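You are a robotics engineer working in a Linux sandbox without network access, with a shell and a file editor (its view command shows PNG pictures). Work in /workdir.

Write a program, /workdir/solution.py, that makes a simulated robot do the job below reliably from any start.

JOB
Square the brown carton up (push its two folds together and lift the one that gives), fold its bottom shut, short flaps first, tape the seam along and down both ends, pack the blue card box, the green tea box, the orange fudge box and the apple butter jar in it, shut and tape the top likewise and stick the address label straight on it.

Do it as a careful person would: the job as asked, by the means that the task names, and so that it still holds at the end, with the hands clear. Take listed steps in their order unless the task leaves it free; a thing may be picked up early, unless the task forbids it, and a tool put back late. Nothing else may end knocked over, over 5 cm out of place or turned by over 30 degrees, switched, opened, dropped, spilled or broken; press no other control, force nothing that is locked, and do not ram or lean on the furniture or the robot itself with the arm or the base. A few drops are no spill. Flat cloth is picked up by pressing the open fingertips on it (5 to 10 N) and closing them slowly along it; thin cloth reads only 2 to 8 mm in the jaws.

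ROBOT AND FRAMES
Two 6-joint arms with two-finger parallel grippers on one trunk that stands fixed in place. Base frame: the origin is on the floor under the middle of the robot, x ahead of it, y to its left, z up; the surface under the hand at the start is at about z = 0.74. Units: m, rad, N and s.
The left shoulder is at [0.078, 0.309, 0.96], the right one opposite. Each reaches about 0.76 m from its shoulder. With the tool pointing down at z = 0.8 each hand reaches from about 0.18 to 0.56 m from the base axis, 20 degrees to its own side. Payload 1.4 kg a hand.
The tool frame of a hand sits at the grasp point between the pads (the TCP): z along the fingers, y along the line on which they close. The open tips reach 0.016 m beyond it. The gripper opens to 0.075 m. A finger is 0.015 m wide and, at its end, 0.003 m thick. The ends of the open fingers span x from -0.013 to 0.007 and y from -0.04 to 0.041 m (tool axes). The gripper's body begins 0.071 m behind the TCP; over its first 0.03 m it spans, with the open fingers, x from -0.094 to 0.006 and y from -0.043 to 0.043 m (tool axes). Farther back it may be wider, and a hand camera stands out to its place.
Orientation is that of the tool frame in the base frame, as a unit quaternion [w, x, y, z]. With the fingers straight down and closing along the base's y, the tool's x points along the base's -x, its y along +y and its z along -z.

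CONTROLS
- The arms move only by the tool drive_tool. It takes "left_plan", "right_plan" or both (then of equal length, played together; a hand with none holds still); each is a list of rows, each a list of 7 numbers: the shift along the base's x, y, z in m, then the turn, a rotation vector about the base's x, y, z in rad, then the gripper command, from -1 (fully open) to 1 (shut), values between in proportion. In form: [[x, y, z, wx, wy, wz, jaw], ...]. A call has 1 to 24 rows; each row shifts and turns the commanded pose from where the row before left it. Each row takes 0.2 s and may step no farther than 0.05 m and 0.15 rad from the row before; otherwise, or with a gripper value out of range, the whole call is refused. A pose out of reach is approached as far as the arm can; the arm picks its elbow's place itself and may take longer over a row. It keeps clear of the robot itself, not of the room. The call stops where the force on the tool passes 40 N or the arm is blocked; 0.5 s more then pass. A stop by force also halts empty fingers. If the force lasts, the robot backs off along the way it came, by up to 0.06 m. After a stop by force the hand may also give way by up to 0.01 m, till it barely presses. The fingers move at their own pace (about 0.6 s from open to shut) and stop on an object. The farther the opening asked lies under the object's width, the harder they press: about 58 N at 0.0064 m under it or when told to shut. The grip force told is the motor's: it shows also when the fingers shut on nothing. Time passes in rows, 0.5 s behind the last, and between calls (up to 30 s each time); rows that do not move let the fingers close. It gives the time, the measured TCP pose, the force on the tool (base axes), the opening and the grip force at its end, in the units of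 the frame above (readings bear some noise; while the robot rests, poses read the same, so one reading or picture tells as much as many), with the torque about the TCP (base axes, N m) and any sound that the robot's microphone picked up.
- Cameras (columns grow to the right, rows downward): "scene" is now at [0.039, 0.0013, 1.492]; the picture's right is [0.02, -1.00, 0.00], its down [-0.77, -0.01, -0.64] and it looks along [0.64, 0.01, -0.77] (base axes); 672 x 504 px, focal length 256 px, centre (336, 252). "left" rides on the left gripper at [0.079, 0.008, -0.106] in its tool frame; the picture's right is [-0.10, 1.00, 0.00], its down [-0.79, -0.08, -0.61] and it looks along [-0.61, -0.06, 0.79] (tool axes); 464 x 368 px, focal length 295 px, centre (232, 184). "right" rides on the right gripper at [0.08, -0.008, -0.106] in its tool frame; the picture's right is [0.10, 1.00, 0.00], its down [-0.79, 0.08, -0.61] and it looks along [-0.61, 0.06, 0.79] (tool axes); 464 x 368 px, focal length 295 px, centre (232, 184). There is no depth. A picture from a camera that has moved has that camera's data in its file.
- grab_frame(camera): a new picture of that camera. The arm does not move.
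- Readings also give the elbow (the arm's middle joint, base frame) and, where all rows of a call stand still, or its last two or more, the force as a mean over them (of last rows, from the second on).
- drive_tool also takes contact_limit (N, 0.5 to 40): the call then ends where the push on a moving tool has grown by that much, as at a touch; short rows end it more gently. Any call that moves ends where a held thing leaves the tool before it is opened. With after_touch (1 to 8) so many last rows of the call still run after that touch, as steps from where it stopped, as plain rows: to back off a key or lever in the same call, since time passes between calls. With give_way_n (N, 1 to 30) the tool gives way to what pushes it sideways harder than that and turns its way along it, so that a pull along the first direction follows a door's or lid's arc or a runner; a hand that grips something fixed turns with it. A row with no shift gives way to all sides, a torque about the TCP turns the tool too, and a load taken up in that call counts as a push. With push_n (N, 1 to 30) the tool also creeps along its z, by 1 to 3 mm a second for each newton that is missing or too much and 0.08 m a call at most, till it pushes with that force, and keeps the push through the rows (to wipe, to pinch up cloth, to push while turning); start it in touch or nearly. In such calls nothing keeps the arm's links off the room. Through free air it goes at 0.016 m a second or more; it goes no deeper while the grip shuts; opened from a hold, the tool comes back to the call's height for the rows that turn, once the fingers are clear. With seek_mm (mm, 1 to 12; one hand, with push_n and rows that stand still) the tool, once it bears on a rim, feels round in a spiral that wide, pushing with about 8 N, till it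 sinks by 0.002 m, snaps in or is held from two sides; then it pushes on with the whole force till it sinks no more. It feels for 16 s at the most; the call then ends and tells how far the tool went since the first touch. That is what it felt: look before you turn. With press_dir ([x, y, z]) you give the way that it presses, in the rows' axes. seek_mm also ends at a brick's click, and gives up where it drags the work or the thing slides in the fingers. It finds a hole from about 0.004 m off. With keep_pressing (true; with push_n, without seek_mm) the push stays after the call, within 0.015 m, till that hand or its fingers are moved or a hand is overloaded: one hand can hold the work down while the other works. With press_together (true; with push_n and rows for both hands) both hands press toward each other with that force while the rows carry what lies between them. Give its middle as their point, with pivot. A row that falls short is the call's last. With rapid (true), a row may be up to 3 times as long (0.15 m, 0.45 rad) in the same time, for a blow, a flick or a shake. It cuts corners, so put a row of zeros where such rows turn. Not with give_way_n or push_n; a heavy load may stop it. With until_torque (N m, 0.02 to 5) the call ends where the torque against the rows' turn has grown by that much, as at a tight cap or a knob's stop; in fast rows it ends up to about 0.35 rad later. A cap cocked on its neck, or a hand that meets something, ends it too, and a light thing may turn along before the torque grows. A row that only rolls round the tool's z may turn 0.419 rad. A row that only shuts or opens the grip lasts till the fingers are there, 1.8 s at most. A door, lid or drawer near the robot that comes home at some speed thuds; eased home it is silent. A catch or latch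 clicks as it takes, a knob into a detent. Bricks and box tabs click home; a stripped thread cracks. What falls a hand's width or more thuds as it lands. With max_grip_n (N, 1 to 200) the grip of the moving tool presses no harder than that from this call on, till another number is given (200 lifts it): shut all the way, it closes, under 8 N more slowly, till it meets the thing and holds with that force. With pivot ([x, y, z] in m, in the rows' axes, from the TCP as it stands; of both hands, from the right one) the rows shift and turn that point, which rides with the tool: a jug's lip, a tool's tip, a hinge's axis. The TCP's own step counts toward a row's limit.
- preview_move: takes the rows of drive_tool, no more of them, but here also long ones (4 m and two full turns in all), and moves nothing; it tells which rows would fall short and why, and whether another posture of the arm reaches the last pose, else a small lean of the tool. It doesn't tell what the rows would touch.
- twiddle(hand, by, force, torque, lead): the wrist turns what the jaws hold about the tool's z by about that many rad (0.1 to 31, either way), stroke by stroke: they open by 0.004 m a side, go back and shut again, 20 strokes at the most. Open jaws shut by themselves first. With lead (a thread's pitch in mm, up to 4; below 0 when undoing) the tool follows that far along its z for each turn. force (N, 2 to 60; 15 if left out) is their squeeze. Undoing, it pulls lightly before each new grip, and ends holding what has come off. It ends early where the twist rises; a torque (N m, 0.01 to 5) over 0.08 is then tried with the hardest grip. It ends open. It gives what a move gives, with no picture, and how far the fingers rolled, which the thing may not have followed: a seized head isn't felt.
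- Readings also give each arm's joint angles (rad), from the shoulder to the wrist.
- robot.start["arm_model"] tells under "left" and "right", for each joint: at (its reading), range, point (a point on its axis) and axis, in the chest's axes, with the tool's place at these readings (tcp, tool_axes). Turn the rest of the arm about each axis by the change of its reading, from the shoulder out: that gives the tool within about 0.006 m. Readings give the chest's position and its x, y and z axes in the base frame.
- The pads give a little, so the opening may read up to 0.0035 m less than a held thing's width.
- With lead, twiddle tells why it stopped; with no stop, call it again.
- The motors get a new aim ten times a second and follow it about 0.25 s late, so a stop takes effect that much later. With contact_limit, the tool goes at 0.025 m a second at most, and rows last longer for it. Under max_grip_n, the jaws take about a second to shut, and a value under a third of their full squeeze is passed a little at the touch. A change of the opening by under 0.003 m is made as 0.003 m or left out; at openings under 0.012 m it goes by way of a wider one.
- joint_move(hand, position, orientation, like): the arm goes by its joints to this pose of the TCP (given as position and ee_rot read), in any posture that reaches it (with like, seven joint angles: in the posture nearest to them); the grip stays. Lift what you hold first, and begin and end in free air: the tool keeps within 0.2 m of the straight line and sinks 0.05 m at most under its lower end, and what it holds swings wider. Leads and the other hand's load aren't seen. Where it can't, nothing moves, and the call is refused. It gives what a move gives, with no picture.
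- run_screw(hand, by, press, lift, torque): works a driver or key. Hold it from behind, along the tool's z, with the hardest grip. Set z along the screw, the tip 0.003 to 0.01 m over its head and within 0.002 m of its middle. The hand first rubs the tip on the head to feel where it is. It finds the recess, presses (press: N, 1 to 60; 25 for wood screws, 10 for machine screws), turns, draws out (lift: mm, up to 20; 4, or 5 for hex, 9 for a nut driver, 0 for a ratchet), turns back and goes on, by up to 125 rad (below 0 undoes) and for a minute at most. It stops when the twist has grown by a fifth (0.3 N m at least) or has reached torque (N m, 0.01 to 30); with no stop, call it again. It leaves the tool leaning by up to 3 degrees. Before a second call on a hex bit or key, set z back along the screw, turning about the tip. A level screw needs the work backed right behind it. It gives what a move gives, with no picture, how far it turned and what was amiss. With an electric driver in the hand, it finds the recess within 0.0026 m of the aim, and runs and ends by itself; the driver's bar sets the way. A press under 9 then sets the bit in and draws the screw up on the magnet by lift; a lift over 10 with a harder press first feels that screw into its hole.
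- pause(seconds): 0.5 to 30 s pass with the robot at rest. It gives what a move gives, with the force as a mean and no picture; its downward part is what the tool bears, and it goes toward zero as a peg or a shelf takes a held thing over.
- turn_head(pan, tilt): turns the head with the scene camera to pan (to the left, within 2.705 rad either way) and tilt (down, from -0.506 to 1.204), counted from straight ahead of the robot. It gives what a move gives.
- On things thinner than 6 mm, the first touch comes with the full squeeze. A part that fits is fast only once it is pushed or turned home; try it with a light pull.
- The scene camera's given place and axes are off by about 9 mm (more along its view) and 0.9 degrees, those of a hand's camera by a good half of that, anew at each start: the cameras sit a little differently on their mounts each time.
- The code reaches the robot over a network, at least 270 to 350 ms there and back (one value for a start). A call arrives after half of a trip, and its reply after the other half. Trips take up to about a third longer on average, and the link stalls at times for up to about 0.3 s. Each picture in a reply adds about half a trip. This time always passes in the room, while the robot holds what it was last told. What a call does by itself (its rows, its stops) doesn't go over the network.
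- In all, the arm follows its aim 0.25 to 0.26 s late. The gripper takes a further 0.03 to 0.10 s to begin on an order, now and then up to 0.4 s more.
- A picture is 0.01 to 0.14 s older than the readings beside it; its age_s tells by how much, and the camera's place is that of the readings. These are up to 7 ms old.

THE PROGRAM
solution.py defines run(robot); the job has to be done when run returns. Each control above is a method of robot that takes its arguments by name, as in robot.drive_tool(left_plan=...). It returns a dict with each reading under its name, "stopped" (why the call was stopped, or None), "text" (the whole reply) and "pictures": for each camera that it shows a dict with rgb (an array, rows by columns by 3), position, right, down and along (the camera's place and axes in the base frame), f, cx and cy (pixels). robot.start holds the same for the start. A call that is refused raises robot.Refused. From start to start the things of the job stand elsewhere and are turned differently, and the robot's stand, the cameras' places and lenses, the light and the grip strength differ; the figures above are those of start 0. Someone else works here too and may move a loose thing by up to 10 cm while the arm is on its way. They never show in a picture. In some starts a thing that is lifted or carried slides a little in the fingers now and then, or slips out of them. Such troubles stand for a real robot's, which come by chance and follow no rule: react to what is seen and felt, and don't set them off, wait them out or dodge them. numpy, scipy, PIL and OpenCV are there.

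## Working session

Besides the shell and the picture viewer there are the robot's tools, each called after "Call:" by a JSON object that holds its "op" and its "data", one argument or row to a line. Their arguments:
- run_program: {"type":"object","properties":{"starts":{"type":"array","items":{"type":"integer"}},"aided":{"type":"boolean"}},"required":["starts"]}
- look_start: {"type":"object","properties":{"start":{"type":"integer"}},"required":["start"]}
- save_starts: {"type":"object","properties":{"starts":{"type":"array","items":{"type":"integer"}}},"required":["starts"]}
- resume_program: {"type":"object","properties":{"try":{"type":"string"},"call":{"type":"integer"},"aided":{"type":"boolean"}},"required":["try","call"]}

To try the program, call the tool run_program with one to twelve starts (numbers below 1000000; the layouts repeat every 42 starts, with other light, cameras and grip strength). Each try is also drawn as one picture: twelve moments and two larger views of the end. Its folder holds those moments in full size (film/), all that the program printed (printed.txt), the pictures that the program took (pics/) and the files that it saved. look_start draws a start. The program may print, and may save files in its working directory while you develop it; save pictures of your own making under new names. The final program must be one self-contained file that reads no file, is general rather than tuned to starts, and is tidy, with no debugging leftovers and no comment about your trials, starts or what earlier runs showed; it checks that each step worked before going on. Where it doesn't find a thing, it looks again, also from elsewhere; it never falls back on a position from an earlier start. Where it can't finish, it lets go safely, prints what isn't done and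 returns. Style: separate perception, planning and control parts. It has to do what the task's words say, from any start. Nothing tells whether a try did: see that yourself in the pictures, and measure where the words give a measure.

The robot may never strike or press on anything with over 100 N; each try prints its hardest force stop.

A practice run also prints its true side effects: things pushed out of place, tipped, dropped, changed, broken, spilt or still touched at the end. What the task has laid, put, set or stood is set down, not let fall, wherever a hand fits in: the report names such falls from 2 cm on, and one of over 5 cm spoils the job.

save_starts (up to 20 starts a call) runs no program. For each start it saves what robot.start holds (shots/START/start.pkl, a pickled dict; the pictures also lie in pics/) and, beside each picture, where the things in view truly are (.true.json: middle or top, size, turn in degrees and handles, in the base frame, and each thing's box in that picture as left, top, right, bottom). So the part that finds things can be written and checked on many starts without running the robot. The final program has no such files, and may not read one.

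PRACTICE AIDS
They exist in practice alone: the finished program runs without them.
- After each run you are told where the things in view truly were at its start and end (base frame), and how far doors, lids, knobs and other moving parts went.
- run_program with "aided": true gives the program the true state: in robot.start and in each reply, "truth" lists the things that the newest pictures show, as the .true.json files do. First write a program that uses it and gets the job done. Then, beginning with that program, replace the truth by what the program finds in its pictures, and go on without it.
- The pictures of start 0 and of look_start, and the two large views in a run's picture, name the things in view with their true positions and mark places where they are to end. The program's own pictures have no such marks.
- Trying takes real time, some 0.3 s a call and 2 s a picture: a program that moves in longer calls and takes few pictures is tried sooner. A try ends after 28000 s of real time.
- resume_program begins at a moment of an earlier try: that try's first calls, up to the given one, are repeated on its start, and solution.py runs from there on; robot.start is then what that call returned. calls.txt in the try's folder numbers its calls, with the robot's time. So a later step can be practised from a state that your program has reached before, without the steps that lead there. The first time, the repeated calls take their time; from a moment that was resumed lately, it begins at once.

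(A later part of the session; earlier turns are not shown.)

Call:
{"op": "run_program", "data": {
  "starts": [300,301,302,303,304,305,306,307,308,309,310,311],
  "aided": false
}}

```text
start 300: the program ran to its end; ended at 2258 s after 1134 calls; force stops 0; side effects: none; picture: runs/114_start300/film.png
truly, at the start (base frame, m): brown carton middle [0.42, -0.267, 0.742], turned -98.0 degrees; blue card box middle [0.307, -0.066, 0.75], turned 102.0 degrees; brown carton inside top [0.376, -0.261, 0.823], turned -98.0 degrees; green tea box middle [0.253, 0.177, 0.759], turned 96.0 degrees; orange fudge box middle [0.351, 0.217, 0.755], turned 136.0 degrees; apple butter jar middle [0.337, 0.037, 0.764], turned -178.0 degrees; address label middle [0.466, 0.014, 0.815], turned -90.0 degrees; brown carton left bottom flap middle [0.338, -0.226, 0.748], turned to 0.0 degrees (shut 90.0, open 0.0); brown carton front bottom flap middle [0.33, -0.255, 0.742], turned to 0.0 degrees (shut 90.0, open 0.0); brown carton back bottom flap middle [0.308, -0.414, 0.751], turned to 0.0 degrees (shut 90.0, open 0.0); brown carton left wall middle [0.424, -0.238, 0.748], turned to 2.0 degrees (shut 90.0, open 0.0); label feeder middle [0.492, 0.014, 0.777], turned -90.0 degrees; brown carton back wall middle [0.399, -0.426, 0.751], turned to 178.0 degrees (shut 90.0, open 0.0); brown carton left top flap middle [0.511, -0.249, 0.748], turned to 0.0 degrees (shut 90.0, open 0.0); brown carton front top flap middle [0.511, -0.28, 0.742], turned to 0.0 degrees (shut 90.0, open 0.0); brown carton back top flap middle [0.489, -0.438, 0.751], turned to 0.0 degrees (shut 90.0, open 0.0)
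truly, at the end (base frame, m): brown carton middle [0.519, -0.141, 0.792], turned -56.0 degrees; orange fudge box middle [0.414, -0.19, 0.799], turned 125.0 degrees; apple butter jar middle [0.476, -0.159, 0.791], turned 92.0 degrees; address label middle [0.474, -0.163, 0.845], turned -146.0 degrees
truly, parts that move: brown carton left bottom flap turns from 90 (shut) to 0 (open) degrees: 0 at the start, -0.4 to 112.9 on the way, 89.7 at the end; brown carton front bottom flap turns from 90 (shut) to 0 (open) degrees: 0 at the start, -3.4 to 91.1 on the way, 90 at the end; brown carton back bottom flap turns from 90 (shut) to 0 (open) degrees: 0 at the start, -2.5 to 90.3 on the way, 90 at the end; brown carton left wall turns from 90 (shut) to 0 (open) degrees: 2 at the start, 2 to 135 on the way, 88.6 at the end; brown carton back wall turns from 90 (shut) to 0 (open) degrees: 178 at the start, 45 to 178 on the way, 91.4 at the end; brown carton left top flap turns from 90 (shut) to 0 (open) degrees: 0 at the start, -3.2 to 106.8 on the way, 89.9 at the end; brown carton front top flap turns from 90 (shut) to 0 (open) degrees: 0 at the start, -5.1 to 90.3 on the way, 90.2 at the end; brown carton back top flap turns from 90 (shut) to 0 (open) degrees: 0 at the start, -1.4 to 90.6 on the way, 90.2 at the end
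Trying to square the carton: the carton is not square.
Trying to square the carton: the carton is not square.
Trying to pack the green tea box: the right arm fell short.
Trying to pack the green tea box: the right arm fell short.
The carton is packed, taped and labelled.

start 301: the program ran to its end; ended at 1786 s after 906 calls; force stops 0; side effects: none; picture: runs/114_start301/film.png
truly, at the start (base frame, m): brown carton middle [0.326, -0.112, 0.742], turned -71.0 degrees; blue card box middle [0.367, 0.098, 0.75], turned 35.0 degrees; brown carton inside top [0.284, -0.126, 0.823], turned -71.0 degrees; green tea box middle [0.297, 0.271, 0.759], turned -112.0 degrees; orange fudge box middle [0.534, 0.233, 0.755], turned -102.0 degrees; apple butter jar middle [0.48, 0.069, 0.764], turned 149.0 degrees; address label middle [0.618, 0.142, 0.815], turned -89.0 degrees; brown carton back wall middle [0.378, -0.263, 0.751], turned to 178.0 degrees (shut 90.0, open 0.0); brown carton back top flap middle [0.465, -0.233, 0.751], turned to 0.0 degrees (shut 90.0, open 0.0); brown carton left wall middle [0.316, -0.083, 0.748], turned to 2.0 degrees (shut 90.0, open 0.0); brown carton front top flap middle [0.412, -0.082, 0.742], turned to 0.0 degrees (shut 90.0, open 0.0); brown carton back bottom flap middle [0.292, -0.293, 0.751], turned to 0.0 degrees (shut 90.0, open 0.0); brown carton left top flap middle [0.399, -0.055, 0.748], turned to 0.0 degrees (shut 90.0, open 0.0); brown carton front bottom flap middle [0.24, -0.142, 0.742], turned to 0.0 degrees (shut 90.0, open 0.0); brown carton left bottom flap middle [0.234, -0.112, 0.748], turned to 0.0 degrees (shut 90.0, open 0.0); leaflet middle [0.696, -0.184, 0.873], turned -87.0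 degrees
truly, at the end (base frame, m): apple butter jar middle [0.474, -0.08, 0.791], turned -55.0 degrees; address label middle [0.426, -0.12, 0.845], turned -141.0 degrees
truly, parts that move: brown carton back wall turns from 90 (shut) to 0 (open) degrees: 178 at the start, 45 to 178 on the way, 90.2 at the end; brown carton back top flap turns from 90 (shut) to 0 (open) degrees: 0 at the start, -1.5 to 90.9 on the way, 90.2 at the end; brown carton left wall turns from 90 (shut) to 0 (open) degrees: 2 at the start, 2 to 135 on the way, 89.8 at the end; brown carton front top flap turns from 90 (shut) to 0 (open) degrees: 0 at the start, -3.2 to 90.3 on the way, 90.2 at the end; brown carton back bottom flap turns from 90 (shut) to 0 (open) degrees: 0 at the start, -2 to 90.3 on the way, 90 at the end; brown carton left top flap turns from 90 (shut) to 0 (open) degrees: 0 at the start, -1.5 to 107 on the way, 89.9 at the end; brown carton front bottom flap turns from 90 (shut) to 0 (open) degrees: 0 at the start, -1.2 to 90.6 on the way, 90 at the end; brown carton left bottom flap turns from 90 (shut) to 0 (open) degrees: 0 at the start, 0 to 114.5 on the way, 89.7 at the end
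The carton is packed, taped and labelled.

start 302: the program ran to its end; ended at 627 s after 299 calls; force stops 0; side effects: none; picture: runs/114_start302/film.png
truly, at the start (base frame, m): blue card box middle [0.356, 0.027, 0.75], turned -87.0 degrees; brown carton inside top [0.335, -0.193, 0.823], turned -96.0 degrees; green tea box middle [0.272, 0.02, 0.759], turned 81.0 degrees; orange fudge box middle [0.424, 0.211, 0.755], turned 86.0 degrees; apple butter jar middle [0.453, 0.021, 0.764], turned -160.0 degrees; address label middle [0.564, 0.093, 0.815], turned -69.0 degrees; brown carton left bottom flap middle [0.295, -0.159, 0.748], turned to 0.0 degrees (shut 90.0, open 0.0); brown carton left wall middle [0.382, -0.168, 0.748], turned to 2.0 degrees (shut 90.0, open 0.0); brown carton front bottom flap middle [0.288, -0.188, 0.742], turned to 0.0 degrees (shut 90.0, open 0.0); brown carton back bottom flap middle [0.271, -0.347, 0.751], turned to 0.0 degrees (shut 90.0, open 0.0); brown carton back wall middle [0.361, -0.357, 0.751], turned to 178.0 degrees (shut 90.0, open 0.0); brown carton left top flap middle [0.469, -0.178, 0.748], turned to 0.0 degrees (shut 90.0, open 0.0); brown carton front top flap middle [0.47, -0.208, 0.742], turned to 0.0 degrees (shut 90.0, open 0.0); brown carton back top flap middle [0.452, -0.367, 0.751], turned to 0.0 degrees (shut 90.0, open 0.0); leaflet middle [0.696, -0.228, 0.873], turned -84.0 degrees
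truly, at the end (base frame, m): brown carton middle [0.482, -0.175, 0.742], turned -102.0 degrees; blue card box middle [0.358, 0.119, 0.75], turned -42.0 degrees; green tea box middle [0.272, 0.219, 0.759], turned 81.0 degrees; orange fudge box middle [0.424, 0.211, 0.755], turned 86.0 degrees; apple butter jar middle [0.529, 0.237, 0.764], turned -161.0 degrees; address label middle [0.564, 0.093, 0.815], turned -69.0 degrees
truly, parts that move: brown carton left bottom flap turns from 90 (shut) to 0 (open) degrees: 0 at the start, 0 to 0.4 on the way, 0.3 at the end; brown carton left wall turns from 90 (shut) to 0 (open) degrees: 2 at the start, 2 to 135 on the way, 93.7 at the end; brown carton front bottom flap turns from 90 (shut) to 0 (open) degrees: 0 at the start, -0.1 to 1.5 on the way, -0 at the end; brown carton back bottom flap turns from 90 (shut) to 0 (open) degrees: 0 at the start, 0 to 0.5 on the way, 0.2 at the end; brown carton back wall turns from 90 (shut) to 0 (open) degrees: 178 at the start, 45 to 178 on the way, 86.3 at the end; brown carton left top flap turns from 90 (shut) to 0 (open) degrees: 0 at the start, 0 to 1.4 on the way, 1.3 at the end; brown carton front top flap turns from 90 (shut) to 0 (open) degrees: 0 at the start, -2.9 to 0 on the way, 0 at the end; brown carton back top flap turns from 90 (shut) to 0 (open) degrees: 0 at the start, 0 to 0 on the way, 0 at the end
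Trying to make room: stopped in row 4 (left hand): the held thing left the tool; the commanded pose is now the measured one.
Trying to stand it bottom up: there is no room to move the thing.
Trying to stand it bottom up: there is no room to move the thing.
Trying to stand it bottom up: there is no room to move the thing.
Trying to stand it bottom up: there is no room to move the thing.
Trying to stand it bottom up: there is no room to move the thing.
Trying to stand it bottom up: there is no room to move the thing.
Trying to stand it bottom up: there is no room to move the thing.
Trying to stand it bottom up: there is no room to move the thing.
Trying to stand it bottom up: there is no room to move the thing.
Trying to stand it bottom up: there is no room to move the thing.
Trying to stand it bottom up: there is no room to move the thing.
Trying to stand it bottom up: there is no room to move the thing.
Not done: stand it bottom up; lay the tape gun ready; fold the bottom shut; tape the bottom; lay it on its side; stand it upright; pack the blue card box; pack the green tea box; pack the orange fudge box; pack the apple butter jar; fold the top shut; tape the top; stick the label on; put the tape gun back.

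start 303: the program ran to its end; ended at 1890 s after 913 calls; force stops 0; side effects: none; picture: runs/114_start303/film.png
truly, at the start (base frame, m): blue card box middle [0.319, 0.279, 0.75], turned 4.0 degrees; brown carton inside top [0.342, -0.137, 0.823], turned -104.0 degrees; green tea box middle [0.251, 0.07, 0.759], turned 162.0 degrees; orange fudge box middle [0.422, 0.257, 0.755], turned -122.0 degrees; apple butter jar middle [0.559, 0.02, 0.764], turned 24.0 degrees; address label middle [0.515, 0.14, 0.815], turned -90.0 degrees; brown carton left wall middle [0.392, -0.118, 0.748], turned to 2.0 degrees (shut 90.0, open 0.0); brown carton front bottom flap middle [0.296, -0.126, 0.742], turned to 0.0 degrees (shut 90.0, open 0.0); brown carton left bottom flap middle [0.307, -0.097, 0.748], turned to 0.0 degrees (shut 90.0, open 0.0); brown carton back wall middle [0.346, -0.303, 0.751], turned to 178.0 degrees (shut 90.0, open 0.0); brown carton back bottom flap middle [0.258, -0.281, 0.751], turned to 0.0 degrees (shut 90.0, open 0.0); brown carton left top flap middle [0.477, -0.14, 0.748], turned to 0.0 degrees (shut 90.0, open 0.0); brown carton front top flap middle [0.474, -0.17, 0.742], turned to 0.0 degrees (shut 90.0, open 0.0); brown carton back top flap middle [0.435, -0.325, 0.751], turned to 0.0 degrees (shut 90.0, open 0.0); leaflet middle [0.709, -0.22, 0.873], turned -90.0 degrees; red tape gun middle [0.384, -0.536, 0.769], turned 10.0 degrees
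truly, at the end (base frame, m): brown carton middle [0.535, -0.052, 0.792], turned -52.0 degrees; apple butter jar middle [0.495, -0.084, 0.791], turned -156.0 degrees; address label middle [0.445, -0.114, 0.845], turned -140.0 degrees; red tape gun middle [0.383, -0.54, 0.769], turned 9.0 degrees
truly, parts that move: brown carton left wall turns from 90 (shut) to 0 (open) degrees: 2 at the start, 2 to 135 on the way, 87.7 at the end; brown carton front bottom flap turns from 90 (shut) to 0 (open) degrees: 0 at the start, 0 to 90.8 on the way, 90 at the end; brown carton left bottom flap turns from 90 (shut) to 0 (open) degrees: 0 at the start, 0 to 114.6 on the way, 89.7 at the end; brown carton back wall turns from 90 (shut) to 0 (open) degrees: 178 at the start, 45 to 178 on the way, 92.3 at the end; brown carton back bottom flap turns from 90 (shut) to 0 (open) degrees: 0 at the start, -2 to 90.3 on the way, 90 at the end; brown carton left top flap turns from 90 (shut) to 0 (open) degrees: 0 at the start, -2.6 to 106.8 on the way, 89.9 at the end; brown carton front top flap turns from 90 (shut) to 0 (open) degrees: 0 at the start, -2 to 90.3 on the way, 90.2 at the end; brown carton back top flap turns from 90 (shut) to 0 (open) degrees: 0 at the start, -1.5 to 90.4 on the way, 90.2 at the end
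The carton is packed, taped and labelled.

start 304: the program ran to its end; ended at 2092 s after 1028 calls; force stops 0; side effects: none; picture: runs/114_start304/film.png
truly, at the start (base frame, m): blue card box middle [0.393, -0.058, 0.75], turned -15.0 degrees; brown carton inside top [0.425, -0.27, 0.823], turned -90.0 degrees; green tea box middle [0.342, 0.068, 0.759], turned -33.0 degrees; orange fudge box middle [0.475, 0.112, 0.755], turned -42.0 degrees; apple butter jar middle [0.502, -0.048, 0.764], turned -80.0 degrees; address label middle [0.615, -0.01, 0.815], turned -90.0 degrees; brown carton left bottom flap middle [0.383, -0.24, 0.748], turned to 0.0 degrees (shut 90.0, open 0.0); brown carton front bottom flap middle [0.379, -0.27, 0.742], turned to 0.0 degrees (shut 90.0, open 0.0); brown carton left wall middle [0.47, -0.24, 0.748], turned to 2.0 degrees (shut 90.0, open 0.0); brown carton back bottom flap middle [0.379, -0.43, 0.751], turned to 0.0 degrees (shut 90.0, open 0.0); brown carton back wall middle [0.47, -0.43, 0.751], turned to 178.0 degrees (shut 90.0, open 0.0); brown carton left top flap middle [0.557, -0.24, 0.748], turned to 0.0 degrees (shut 90.0, open 0.0); brown carton front top flap middle [0.561, -0.27, 0.742], turned to 0.0 degrees (shut 90.0, open 0.0); brown carton back top flap middle [0.561, -0.43, 0.751], turned to 0.0 degrees (shut 90.0, open 0.0)
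truly, at the end (base frame, m): apple butter jar middle [0.484, -0.096, 0.791], turned 68.0 degrees; address label middle [0.485, -0.102, 0.845], turned -145.0 degrees
truly, parts that move: brown carton left bottom flap turns from 90 (shut) to 0 (open) degrees: 0 at the start, 0 to 114.8 on the way, 89.7 at the end; brown carton front bottom flap turns from 90 (shut) to 0 (open) degrees: 0 at the start, -1.9 to 90.6 on the way, 90 at the end; brown carton left wall turns from 90 (shut) to 0 (open) degrees: 2 at the start, 2 to 135 on the way, 88.6 at the end; brown carton back bottom flap turns from 90 (shut) to 0 (open) degrees: 0 at the start, -2.9 to 90.3 on the way, 90 at the end; brown carton back wall turns from 90 (shut) to 0 (open) degrees: 178 at the start, 45 to 178 on the way, 91.4 at the end; brown carton left top flap turns from 90 (shut) to 0 (open) degrees: 0 at the start, -2.9 to 106.7 on the way, 89.9 at the end; brown carton front top flap turns from 90 (shut) to 0 (open) degrees: 0 at the start, -5.6 to 90.3 on the way, 90.2 at the end; brown carton back top flap turns from 90 (shut) to 0 (open) degrees: 0 at the start, -1.5 to 90.7 on the way, 90.2 at the end
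Trying to fold the bottom shut: the right hand met something.
Trying to pack the blue card box: a finger has landed on the blue card box.
The carton is packed, taped and labelled.

start 305: the program ran to its end; ended at 1829 s after 908 calls; force stops 0; side effects: none; picture: runs/114_start305/film.png
truly, at the start (base frame, m): brown carton middle [0.37, -0.12, 0.742], turned -90.0 degrees; blue card box middle [0.27, 0.08, 0.75], turned 3.0 degrees; brown carton inside top [0.325, -0.12, 0.823], turned -90.0 degrees; green tea box middle [0.304, 0.257, 0.759], turned 120.0 degrees; orange fudge box middle [0.46, 0.26, 0.755], turned 13.0 degrees; apple butter jar middle [0.487, 0.031, 0.764], turned 107.0 degrees; address label middle [0.515, 0.14, 0.815], turned -90.0 degrees; brown carton left bottom flap middle [0.283, -0.09, 0.748], turned to 0.0 degrees (shut 90.0, open 0.0); brown carton front bottom flap middle [0.279, -0.12, 0.742], turned to 0.0 degrees (shut 90.0, open 0.0); brown carton left wall middle [0.37, -0.09, 0.748], turned to 2.0 degrees (shut 90.0, open 0.0); brown carton back bottom flap middle [0.279, -0.28, 0.751], turned to 0.0 degrees (shut 90.0, open 0.0); brown carton back wall middle [0.37, -0.28, 0.751], turned to 178.0 degrees (shut 90.0, open 0.0); brown carton left top flap middle [0.457, -0.09, 0.748], turned to 0.0 degrees (shut 90.0, open 0.0); label feeder middle [0.541, 0.14, 0.777], turned -90.0 degrees; brown carton front top flap middle [0.461, -0.12, 0.742], turned to 0.0 degrees (shut 90.0, open 0.0); brown carton back top flap middle [0.461, -0.28, 0.751], turned to 0.0 degrees (shut 90.0, open 0.0)
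truly, at the end (base frame, m): apple butter jar middle [0.501, -0.088, 0.791], turned -41.0 degrees; address label middle [0.441, -0.117, 0.845], turned -139.0 degrees; red tape gun middle [0.382, -0.538, 0.769], turned 9.0 degrees
truly, parts that move: brown carton left bottom flap turns from 90 (shut) to 0 (open) degrees: 0 at the start, 0 to 113.3 on the way, 89.8 at the end; brown carton front bottom flap turns from 90 (shut) to 0 (open) degrees: 0 at the start, -2.3 to 90.9 on the way, 90 at the end; brown carton left wall turns from 90 (shut) to 0 (open) degrees: 2 at the start, 2 to 135 on the way, 89 at the end; brown carton back bottom flap turns from 90 (shut) to 0 (open) degrees: 0 at the start, -2.1 to 90.3 on the way, 90.1 at the end; brown carton back wall turns from 90 (shut) to 0 (open) degrees: 178 at the start, 45 to 178 on the way, 91 at the end; brown carton left top flap turns from 90 (shut) to 0 (open) degrees: 0 at the start, -3.1 to 106.6 on the way, 89.9 at the end; brown carton front top flap turns from 90 (shut) to 0 (open) degrees: 0 at the start, -2.2 to 90.3 on the way, 90.2 at the end; brown carton back top flap turns from 90 (shut) to 0 (open) degrees: 0 at the start, -1.5 to 90.5 on the way, 90.2 at the end
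Trying to pack the apple butter jar: stopped in row 5 (left hand): the held thing left the tool; the commanded pose is now the measured one.
The carton is packed, taped and labelled.

start 306: the program ran to its end; ended at 1905 s after 938 calls; force stops 0; side effects: none; picture: runs/114_start306/film.png
truly, at the start (base frame, m): blue card box middle [0.51, -0.11, 0.75], turned 143.0 degrees; brown carton inside top [0.437, -0.287, 0.823], turned -120.0 degrees; green tea box middle [0.405, 0.084, 0.759], turned 163.0 degrees; orange fudge box middle [0.585, 0.198, 0.755], turned 98.0 degrees; apple butter jar middle [0.568, 0.01, 0.764], turned 30.0 degrees; address label middle [0.66, 0.06, 0.815], turned -86.0 degrees; brown carton front bottom flap middle [0.397, -0.263, 0.742], turned to 0.0 degrees (shut 90.0, open 0.0); brown carton left bottom flap middle [0.415, -0.239, 0.748], turned to 0.0 degrees (shut 90.0, open 0.0); brown carton back bottom flap middle [0.317, -0.402, 0.751], turned to 0.0 degrees (shut 90.0, open 0.0); brown carton left wall middle [0.491, -0.283, 0.748], turned to 2.0 degrees (shut 90.0, open 0.0); brown carton back wall middle [0.396, -0.448, 0.751], turned to 178.0 degrees (shut 90.0, open 0.0); brown carton left top flap middle [0.566, -0.327, 0.748], turned to 0.0 degrees (shut 90.0, open 0.0); brown carton back top flap middle [0.475, -0.493, 0.751], turned to 0.0 degrees (shut 90.0, open 0.0)
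truly, at the end (base frame, m): apple butter jar middle [0.482, -0.083, 0.791], turned 142.0 degrees; address label middle [0.472, -0.081, 0.845], turned -144.0 degrees
truly, parts that move: brown carton front bottom flap turns from 90 (shut) to 0 (open) degrees: 0 at the start, -0.1 to 91 on the way, 90 at the end; brown carton left bottom flap turns from 90 (shut) to 0 (open) degrees: 0 at the start, 0 to 114 on the way, 89.7 at the end; brown carton back bottom flap turns from 90 (shut) to 0 (open) degrees: 0 at the start, -3 to 90.3 on the way, 90 at the end; brown carton left wall turns from 90 (shut) to 0 (open) degrees: 2 at the start, 2 to 135 on the way, 88.2 at the end; brown carton back wall turns from 90 (shut) to 0 (open) degrees: 178 at the start, 45 to 178 on the way, 91.8 at the end; brown carton left top flap turns from 90 (shut) to 0 (open) degrees: 0 at the start, -3.1 to 106.6 on the way, 89.9 at the end; brown carton back top flap turns from 90 (shut) to 0 (open) degrees: 0 at the start, -1.5 to 90.6 on the way, 90.2 at the end; brown carton front top flap turns from 90 (shut) to 0 (open) degrees: 0 at the start, -2.1 to 90.3 on the way, 90.2 at the end
Trying to pack the orange fudge box: the orange fudge box seems to have been moved.
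The carton is packed, taped and labelled.

start 307: the program ran to its end; ended at 2176 s after 1063 calls; force stops 0; side effects: none; picture: runs/114_start307/film.png
truly, at the start (base frame, m): blue card box middle [0.378, -0.1, 0.75], turned -16.0 degrees; brown carton inside top [0.369, -0.288, 0.823], turned -96.0 degrees; green tea box middle [0.358, 0.045, 0.759], turned 34.0 degrees; orange fudge box middle [0.542, 0.024, 0.755], turned 145.0 degrees; apple butter jar middle [0.484, -0.092, 0.764], turned 29.0 degrees; address label middle [0.641, -0.066, 0.815], turned -90.0 degrees; brown carton back bottom flap middle [0.305, -0.442, 0.751], turned to 0.0 degrees (shut 90.0, open 0.0); brown carton front bottom flap middle [0.322, -0.283, 0.742], turned to 0.0 degrees (shut 90.0, open 0.0); brown carton left bottom flap middle [0.329, -0.254, 0.748], turned to 0.0 degrees (shut 90.0, open 0.0); brown carton back wall middle [0.395, -0.452, 0.751], turned to 178.0 degrees (shut 90.0, open 0.0); brown carton left wall middle [0.416, -0.263, 0.748], turned to 2.0 degrees (shut 90.0, open 0.0); brown carton back top flap middle [0.486, -0.462, 0.751], turned to 0.0 degrees (shut 90.0, open 0.0); brown carton front top flap middle [0.504, -0.303, 0.742], turned to 0.0 degrees (shut 90.0, open 0.0); brown carton left top flap middle [0.503, -0.273, 0.748], turned to 0.0 degrees (shut 90.0, open 0.0)
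truly, at the end (base frame, m): brown carton middle [0.534, -0.079, 0.792], turned -53.0 degrees; apple butter jar middle [0.496, -0.105, 0.791], turned 171.0 degrees; address label middle [0.489, -0.107, 0.845], turned -145.0 degrees
truly, parts that move: brown carton back bottom flap turns from 90 (shut) to 0 (open) degrees: 0 at the start, -2.1 to 90.3 on the way, 90 at the end; brown carton front bottom flap turns from 90 (shut) to 0 (open) degrees: 0 at the start, -0.9 to 91.2 on the way, 90 at the end; brown carton left bottom flap turns from 90 (shut) to 0 (open) degrees: 0 at the start, 0 to 113.8 on the way, 89.7 at the end; brown carton back wall turns from 90 (shut) to 0 (open) degrees: 178 at the start, 45 to 178 on the way, 91.1 at the end; brown carton left wall turns from 90 (shut) to 0 (open) degrees: 2 at the start, 2 to 135 on the way, 88.9 at the end; brown carton back top flap turns from 90 (shut) to 0 (open) degrees: 0 at the start, -8 to 90.5 on the way, 90.1 at the end; brown carton front top flap turns from 90 (shut) to 0 (open) degrees: 0 at the start, -2 to 90.3 on the way, 90.2 at the end; brown carton left top flap turns from 90 (shut) to 0 (open) degrees: 0 at the start, -2.4 to 106.8 on the way, 89.9 at the end
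Trying to square the carton: the carton is not square.
The carton is packed, taped and labelled.

start 308: the program ran to its end; ended at 1756 s after 860 calls; force stops 0; side effects: none; picture: runs/114_start308/film.png
truly, at the start (base frame, m): blue card box middle [0.288, 0.03, 0.75], turned -151.0 degrees; brown carton inside top [0.303, -0.174, 0.823], turned -70.0 degrees; green tea box middle [0.358, 0.162, 0.759], turned -135.0 degrees; orange fudge box middle [0.483, 0.127, 0.755], turned -87.0 degrees; apple butter jar middle [0.58, 0.149, 0.764], turned 160.0 degrees; address label middle [0.61, 0.021, 0.815], turned -98.0 degrees; brown carton left bottom flap middle [0.253, -0.16, 0.748], turned to 0.0 degrees (shut 90.0, open 0.0); brown carton left wall middle [0.335, -0.13, 0.748], turned to 2.0 degrees (shut 90.0, open 0.0); brown carton front bottom flap middle [0.26, -0.19, 0.742], turned to 0.0 degrees (shut 90.0, open 0.0); brown carton left top flap middle [0.417, -0.1, 0.748], turned to 0.0 degrees (shut 90.0, open 0.0); brown carton front top flap middle [0.431, -0.126, 0.742], turned to 0.0 degrees (shut 90.0, open 0.0); brown carton back bottom flap middle [0.315, -0.34, 0.751], turned to 0.0 degrees (shut 90.0, open 0.0); brown carton back wall middle [0.401, -0.308, 0.751], turned to 178.0 degrees (shut 90.0, open 0.0); brown carton back top flap middle [0.486, -0.276, 0.751], turned to 0.0 degrees (shut 90.0, open 0.0)
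truly, at the end (base frame, m): brown carton middle [0.532, -0.051, 0.792], turned -49.0 degrees; apple butter jar middle [0.497, -0.083, 0.791], turned -10.0 degrees; address label middle [0.488, -0.077, 0.845], turned -139.0 degrees
truly, parts that move: brown carton left bottom flap turns from 90 (shut) to 0 (open) degrees: 0 at the start, 0 to 113.2 on the way, 89.7 at the end; brown carton left wall turns from 90 (shut) to 0 (open) degrees: 2 at the start, 2 to 135 on the way, 89.4 at the end; brown carton front bottom flap turns from 90 (shut) to 0 (open) degrees: 0 at the start, -0.1 to 90.8 on the way, 90 at the end; brown carton left top flap turns from 90 (shut) to 0 (open) degrees: 0 at the start, -1.9 to 106.7 on the way, 89.9 at the end; brown carton front top flap turns from 90 (shut) to 0 (open) degrees: 0 at the start, -2.1 to 90.3 on the way, 90.2 at the end; brown carton back bottom flap turns from 90 (shut) to 0 (open) degrees: 0 at the start, -2 to 90.3 on the way, 90 at the end; brown carton back wall turns from 90 (shut) to 0 (open) degrees: 178 at the start, 45 to 178 on the way, 90.6 at the end; brown carton back top flap turns from 90 (shut) to 0 (open) degrees: 0 at the start, -4.6 to 90.6 on the way, 90.2 at the end
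The carton is packed, taped and labelled.

start 309: the program ran to its end; ended at 1812 s after 898 calls; force stops 0; side effects: none; picture: runs/114_start309/film.png
truly, at the start (base frame, m): brown carton middle [0.421, -0.169, 0.742], turned -93.0 degrees; blue card box middle [0.357, 0.014, 0.75], turned -118.0 degrees; brown carton inside top [0.376, -0.167, 0.823], turned -93.0 degrees; green tea box middle [0.402, 0.16, 0.759], turned -46.0 degrees; orange fudge box middle [0.502, 0.206, 0.755], turned -103.0 degrees; apple butter jar middle [0.519, -0.004, 0.764], turned 96.0 degrees; address label middle [0.615, 0.09, 0.815], turned -90.0 degrees; brown carton front bottom flap middle [0.33, -0.165, 0.742], turned to 0.0 degrees (shut 90.0, open 0.0); brown carton left bottom flap middle [0.335, -0.135, 0.748], turned to 0.0 degrees (shut 90.0, open 0.0); brown carton back bottom flap middle [0.322, -0.325, 0.751], turned to 0.0 degrees (shut 90.0, open 0.0); brown carton left wall middle [0.422, -0.139, 0.748], turned to 2.0 degrees (shut 90.0, open 0.0); brown carton back wall middle [0.414, -0.329, 0.751], turned to 178.0 degrees (shut 90.0, open 0.0); brown carton left top flap middle [0.51, -0.143, 0.748], turned to 0.0 degrees (shut 90.0, open 0.0); brown carton front top flap middle [0.512, -0.173, 0.742], turned to 0.0 degrees (shut 90.0, open 0.0); brown carton back top flap middle [0.505, -0.333, 0.751], turned to 0.0 degrees (shut 90.0, open 0.0); label feeder middle [0.641, 0.09, 0.777], turned -90.0 degrees
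truly, at the end (base frame, m): brown carton middle [0.534, -0.075, 0.792], turned -53.0 degrees; blue card box middle [0.495, -0.101, 0.757], turned 128.0 degrees; apple butter jar middle [0.497, -0.098, 0.791], turned -116.0 degrees; address label middle [0.439, -0.139, 0.845], turned -145.0 degrees
truly, parts that move: brown carton front bottom flap turns from 90 (shut) to 0 (open) degrees: 0 at the start, -1.6 to 90.9 on the way, 90 at the end; brown carton left bottom flap turns from 90 (shut) to 0 (open) degrees: 0 at the start, 0 to 113.9 on the way, 89.7 at the end; brown carton back bottom flap turns from 90 (shut) to 0 (open) degrees: 0 at the start, -2.1 to 90.3 on the way, 90 at the end; brown carton left wall turns from 90 (shut) to 0 (open) degrees: 2 at the start, 2 to 135 on the way, 89.1 at the end; brown carton back wall turns from 90 (shut) to 0 (open) degrees: 178 at the start, 45 to 178 on the way, 90.9 at the end; brown carton left top flap turns from 90 (shut) to 0 (open) degrees: 0 at the start, -2.2 to 106.4 on the way, 89.9 at the end; brown carton front top flap turns from 90 (shut) to 0 (open) degrees: 0 at the start, -2.4 to 90.3 on the way, 90.2 at the end; brown carton back top flap turns from 90 (shut) to 0 (open) degrees: 0 at the start, -1.5 to 90.5 on the way, 90.2 at the end
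The carton is packed, taped and labelled.

start 310: the program ran to its end; ended at 1887 s after 919 calls; force stops 0; side effects: none; picture: runs/114_start310/film.png
truly, at the start (base frame, m): blue card box middle [0.354, 0.065, 0.75], turned -21.0 degrees; brown carton inside top [0.47, -0.116, 0.823], turned -119.0 degrees; green tea box middle [0.43, 0.232, 0.759], turned 7.0 degrees; orange fudge box middle [0.622, 0.243, 0.755], turned -82.0 degrees; apple butter jar middle [0.466, 0.085, 0.764], turned -114.0 degrees; address label middle [0.647, 0.089, 0.815], turned -88.0 degrees; brown carton back bottom flap middle [0.351, -0.233, 0.751], turned to 0.0 degrees (shut 90.0, open 0.0); brown carton front bottom flap middle [0.429, -0.094, 0.742], turned to 0.0 degrees (shut 90.0, open 0.0); brown carton left bottom flap middle [0.447, -0.069, 0.748], turned to 0.0 degrees (shut 90.0, open 0.0); brown carton back wall middle [0.431, -0.278, 0.751], turned to 178.0 degrees (shut 90.0, open 0.0); brown carton left wall middle [0.524, -0.112, 0.748], turned to 2.0 degrees (shut 90.0, open 0.0); brown carton back top flap middle [0.511, -0.322, 0.751], turned to 0.0 degrees (shut 90.0, open 0.0); brown carton front top flap middle [0.589, -0.183, 0.742], turned to 0.0 degrees (shut 90.0, open 0.0); brown carton left top flap middle [0.6, -0.155, 0.748], turned to 0.0 degrees (shut 90.0, open 0.0)
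truly, at the end (base frame, m): brown carton middle [0.52, -0.059, 0.792], turned -50.0 degrees; apple butter jar middle [0.487, -0.089, 0.791], turned 85.0 degrees; address label middle [0.429, -0.124, 0.845], turned -141.0 degrees
truly, parts that move: brown carton back bottom flap turns from 90 (shut) to 0 (open) degrees: 0 at the start, -2.1 to 90.3 on the way, 90.1 at the end; brown carton front bottom flap turns from 90 (shut) to 0 (open) degrees: 0 at the start, -0.1 to 90.7 on the way, 90.1 at the end; brown carton left bottom flap turns from 90 (shut) to 0 (open) degrees: 0 at the start, 0 to 112.2 on the way, 89.8 at the end; brown carton back wall turns from 90 (shut) to 0 (open) degrees: 178 at the start, 45 to 178 on the way, 90.1 at the end; brown carton left wall turns from 90 (shut) to 0 (open) degrees: 2 at the start, 2 to 135 on the way, 89.9 at the end; brown carton back top flap turns from 90 (shut) to 0 (open) degrees: 0 at the start, -1.8 to 90.9 on the way, 90.2 at the end; brown carton front top flap turns from 90 (shut) to 0 (open) degrees: 0 at the start, -2.4 to 90.3 on the way, 90.2 at the end; brown carton left top flap turns from 90 (shut) to 0 (open) degrees: 0 at the start, -0.8 to 106.8 on the way, 89.9 at the end
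Trying to pack the orange fudge box: the orange fudge box seems to have been moved.
Trying to pack the apple butter jar: stopped in row 4 (right hand): the held thing left the tool; the commanded pose is now the measured one.
The carton is packed, taped and labelled.

start 311: the program ran to its end; ended at 417 s after 198 calls; force stops 0; side effects: none; picture: runs/114_start311/film.png
truly, at the start (base frame, m): brown carton middle [0.307, -0.047, 0.742], turned -78.0 degrees; blue card box middle [0.371, 0.151, 0.75], turned -139.0 degrees; brown carton inside top [0.264, -0.057, 0.823], turned -78.0 degrees; green tea box middle [0.259, 0.285, 0.759], turned 43.0 degrees; orange fudge box middle [0.418, 0.27, 0.755], turned 51.0 degrees; apple butter jar middle [0.521, 0.251, 0.764], turned 12.0 degrees; address label middle [0.485, 0.134, 0.815], turned -100.0 degrees; brown carton left wall middle [0.301, -0.018, 0.748], turned to 2.0 degrees (shut 90.0, open 0.0); brown carton left bottom flap middle [0.216, -0.036, 0.748], turned to 0.0 degrees (shut 90.0, open 0.0); brown carton front bottom flap middle [0.218, -0.066, 0.742], turned to 0.0 degrees (shut 90.0, open 0.0); brown carton left top flap middle [0.387, 0.0, 0.748], turned to 0.0 degrees (shut 90.0, open 0.0); brown carton front top flap middle [0.397, -0.029, 0.742], turned to 0.0 degrees (shut 90.0, open 0.0); brown carton back wall middle [0.34, -0.204, 0.751], turned to 178.0 degrees (shut 90.0, open 0.0); brown carton back bottom flap middle [0.251, -0.223, 0.751], turned to 0.0 degrees (shut 90.0, open 0.0); brown carton back top flap middle [0.43, -0.185, 0.751], turned to 0.0 degrees (shut 90.0, open 0.0); label feeder middle [0.51, 0.129, 0.777], turned -100.0 degrees
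truly, at the end (base frame, m): brown carton middle [0.448, -0.105, 0.742], turned -107.0 degrees; blue card box middle [0.371, 0.151, 0.75], turned -139.0 degrees; green tea box middle [0.259, 0.285, 0.759], turned 43.0 degrees; orange fudge box middle [0.418, 0.27, 0.755], turned 51.0 degrees; apple butter jar middle [0.521, 0.251, 0.764], turned 12.0 degrees; address label middle [0.485, 0.134, 0.815], turned -100.0 degrees
truly, parts that move: brown carton left wall turns from 90 (shut) to 0 (open) degrees: 2 at the start, 2 to 126.5 on the way, 79.9 at the end; brown carton left bottom flap turns from 90 (shut) to 0 (open) degrees: 0 at the start, 0 to 0 on the way, 0 at the end; brown carton front bottom flap turns from 90 (shut) to 0 (open) degrees: 0 at the start, -0.2 to 3.4 on the way, 0 at the end; brown carton left top flap turns from 90 (shut) to 0 (open) degrees: 0 at the start, 0 to 0.2 on the way, 0.2 at the end; brown carton front top flap turns from 90 (shut) to 0 (open) degrees: 0 at the start, 0 to 0 on the way, 0 at the end; brown carton back wall turns from 90 (shut) to 0 (open) degrees: 178 at the start, 53.5 to 178 on the way, 100.1 at the end; brown carton back bottom flap turns from 90 (shut) to 0 (open) degrees: 0 at the start, 0 to 0.5 on the way, 0.2 at the end; brown carton back top flap turns from 90 (shut) to 0 (open) degrees: 0 at the start, 0 to 0 on the way, 0 at the end
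Trying to square the carton: the carton is not square.
Trying to square the carton: there is no room to move the thing.
Trying to square the carton: there is no room to move the thing.
Trying to square the carton: there is no room to move the thing.
Trying to square the carton: there is no room to move the thing.
Trying to square the carton: there is no room to move the thing.
Trying to square the carton: there is no room to move the thing.
Trying to square the carton: there is no room to move the thing.
Trying to square the carton: there is no room to move the thing.
Trying to square the carton: there is no room to move the thing.
Trying to square the carton: there is no room to move the thing.
Trying to square the carton: there is no room to move the thing.
Not done: square the carton; stand it bottom up; lay the tape gun ready; fold the bottom shut; tape the bottom; lay it on its side; stand it upright; pack the blue card box; pack the green tea box; pack the orange fudge box; pack the apple butter jar; fold the top shut; tape the top; stick the label on; put the tape gun back.
```

```bash
cd /workdir && cp solution.py solution_114.py && cp -r src src_114 && ls runs/114_start311 runs/114_start311/pics | head -80 && sed -n 53,135p src/60_scripts.py
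```

```text
runs/114_start311:
calls.txt
film
film.png
pics
printed.txt
solution.py

runs/114_start311/pics:
000_left.json
000_left.png
000_right.json
000_right.png
000_scene.json
000_scene.png
006_scene.json
006_scene.png
011_scene.json
011_scene.png
015_scene.json
015_scene.png
019_scene.json
019_scene.png
021_scene.json
021_scene.png
023_scene.json
023_scene.png
027_scene.json
027_scene.png
029_scene.json
029_scene.png
033_scene.json
033_scene.png
038_scene.json
038_scene.png
041_scene.json
041_scene.png
045_scene.json
045_scene.png
047_scene.json
047_scene.png
050_scene.json
050_scene.png
054_scene.json
054_scene.png
060_scene.json
060_scene.png
064_scene.json
064_scene.png
068_scene.json
068_scene.png
069_scene.json
069_scene.png
088_scene.json
088_scene.png
089_scene.json
089_scene.png
090_scene.json
090_scene.png
093_scene.json
093_scene.png
115_scene.json
115_scene.png
119_scene.json
119_scene.png
191_scene.json
191_scene.png
194_scene.json
194_scene.png
197_scene.json
197_scene.png
200_scene.json
200_scene.png
203_scene.json
203_scene.png
206_scene.json
206_scene.png
209_scene.json
209_scene.png
212_scene.json

def plan_push(leaflet, distance, room):
    """The shut fingertips push the leaflet straight back, low down."""
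    (x, y, _), lean = leaflet.frame.at(distance, 0, 0), choices((35, 50, 65))[0]
    target = replace(leaflet, x=x, y=y)
    points = (Ry(leaflet.LEAN) @ V(0, 0, 0.06)
              + vectors(V(-0.035, -0.015, distance, distance - 0.035), 0, V(0.025, 0, 0, 0.025)))

    def pushing(arm):
        path = Path(arm, points, tilted(lean)).within(leaflet.frame)
        return choose(lean / 30, (room.touching(*leaflet.boxes()), path[:, :2]),
                      (room.touching(*target.boxes()), path[:, 2:]))
    return by_either_hand(pushing) + sweep(room, target.points())


def plan_drag(flat, target, room):
    """Slide the flat carton under a fingertip of each hand or, less exactly, under both of the right one."""
    frames = flat.toward(target, V(0, 0, 0, 0.25, 0.5, 0.75, 1, 1, 1))
    points = frames.place(flat.frame.local(flat.points())[:, None])
    space = room.space(points).min(0)
    if space.min() < min(space[0], space[-1], 0.01) - 0.002:
        raise Setback('there is no room to slide the carton')
    above = V(0.052, 0.008, 0, 0, 0, 0, 0, 0.008, 0.052)
    heights, pressing = 0.008 + above + (above > 0) * Carton.WIDE * sind(flat.shear - 2), above == 0

    def dragging(arms):
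        both = len(arms) - 1
        lean, over, roll, x, inward = choices((0, 15, 28), (0, 20 * both), V(-45, 0, 45) * both, (-0.07, -0.01, 0.05),
                                              (-0.02, 0.04))
        plan = Plan(moved=[points])
        for arm in arms:
            path = Path(arm, vectors(x, (0.15 * both - inward) * arm.side - 0.08, heights),
                        tilted(lean, -arm.side * over, roll), 0 if both else OPEN,
                        downward((7 if both else 13) * pressing)).within(frames)
            plan += choose((lean / 25) ** 2 + (over / 25) ** 2 + (roll / 100) ** 2 + 3 * abs(x) + 5 * abs(inward),
                           (room.beside(*plan), path))
        return plan
    return cheapest([(0, ARMS), (4, [RIGHT])], dragging, 1)[1]


NUDGE = 0.008                           # how far the left fingertip pushes the carton as it finds the ledge


def plan_squaring(flat, room, most=137):
    """The left fingertip pins the ledge of the lower flap; the right one pushes the far fold up."""
    lead = -Carton.WALL / 2 - Carton.FLAP
    lean, left, y, eased = choices((30, 26), (-20, -30, -40, -48), (-0.02, 0.005, 0.025), (0, 8))

    def pin(ahead, heights, pushes=NIL, upright=0):
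        """Once it pins the ledge, the hand leans back out of the way of the flaps."""
        turn = Rx(left) @ tilted(lean - eased * upright, 0, -90)
        return room, Path(LEFT, vectors(lead + np.array(ahead), y, heights), turn, 0, pushes).within(flat.frame)
    plan = choose((30 - lean) / 2.5 + eased / 10 + ((left + 20) / 40) ** 2 + 15 * (y + 0.02),
                  pin(-0.015, V(0.06, 0.006, 0), downward([0, 0, 12]), 1),
                  pin([-0.015, NUDGE + 0.004], 0.006, upright=V(1, 0)),
                  pin([NUDGE + 0.004], 0.003, downward(12)),
                  pin([0.012, -0.005, -0.008, -0.02], V(0.007, 0.03, 0.12, 0.19), upright=V(0, 1, 1, 1)))

    lean, roll = choices((0, -8, 8, 16), (0, -25, 25))
    shared = room.beside(plan.paths[2])

    def fold(shear, clear=0.0, force=0.0):
        over = ramp(shear, 100, 130)
        y = -0.11 - 0.16 * cosd(shear) - 0.0035 * sind(shear) + over * 0.015 * cosd(shear) - 0.002 * (1 - over)
        z = 0.0035 + 0.16 * sind(shear) - 0.0035 * cosd(shear) - over * 0.015 * sind(shear) - 0.012 * (1 - over)
        points = vectors(lead + 0.02 + 0.06 * over, y - clear, np.maximum(z, 0) + np.maximum(clear - 0.015, 0) * 3)
        return shared, Path(RIGHT, points, tilted(lean, 22, roll), 0, vectors(0, force, 0)).within(flat.frame)
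    start = flat.shear if flat.shear > 12 else 0.0
    arc = np.r_[start + V(2, 5, 8, 12, 16), np.arange(start + 22, most, 8), most]
    plan += choose((lean / 10) ** 2 + (roll / 25) ** 2,
                   fold(start, V(0.035, 0.015, 0.011, -0.004), V(0, 0, 0, 6 if start == 0 else 0)),
                   fold(arc, 0, np.interp(arc, (0, 20, 60), (6, 5, 1.5))),
                   fold(np.r_[np.linspace(most, 75, 7), 75], V(0, 0, 0, 0, 0, 0, 0, 0.025)))
    shapes = np.vstack([replace(flat, shear=shear).points() for shear in (2, 60, 100, most)])
    return plan + sweep(room, shapes + flat.frame.along(NUDGE, 0, 0))


def plan_raising(tube, target, room, first=28):
    """The left hand hooks the upper lead flap of the lying carton, pinches it and stands the carton on its tail."""
    tail = Carton.WALL / 2 + (0.002 if tube.tail_shut else Carton.FLAP)
    long, high = tail + Carton.WALL / 2 + Carton.FLAP, Carton.WIDE + Carton.CARD
    askew, last, along = choices((0, 25, 38, 50), (88, 81), (0, 0.04))
    hinge = vectors(Carton.FLAP - long, along, high - Carton.CARD / 2)
```

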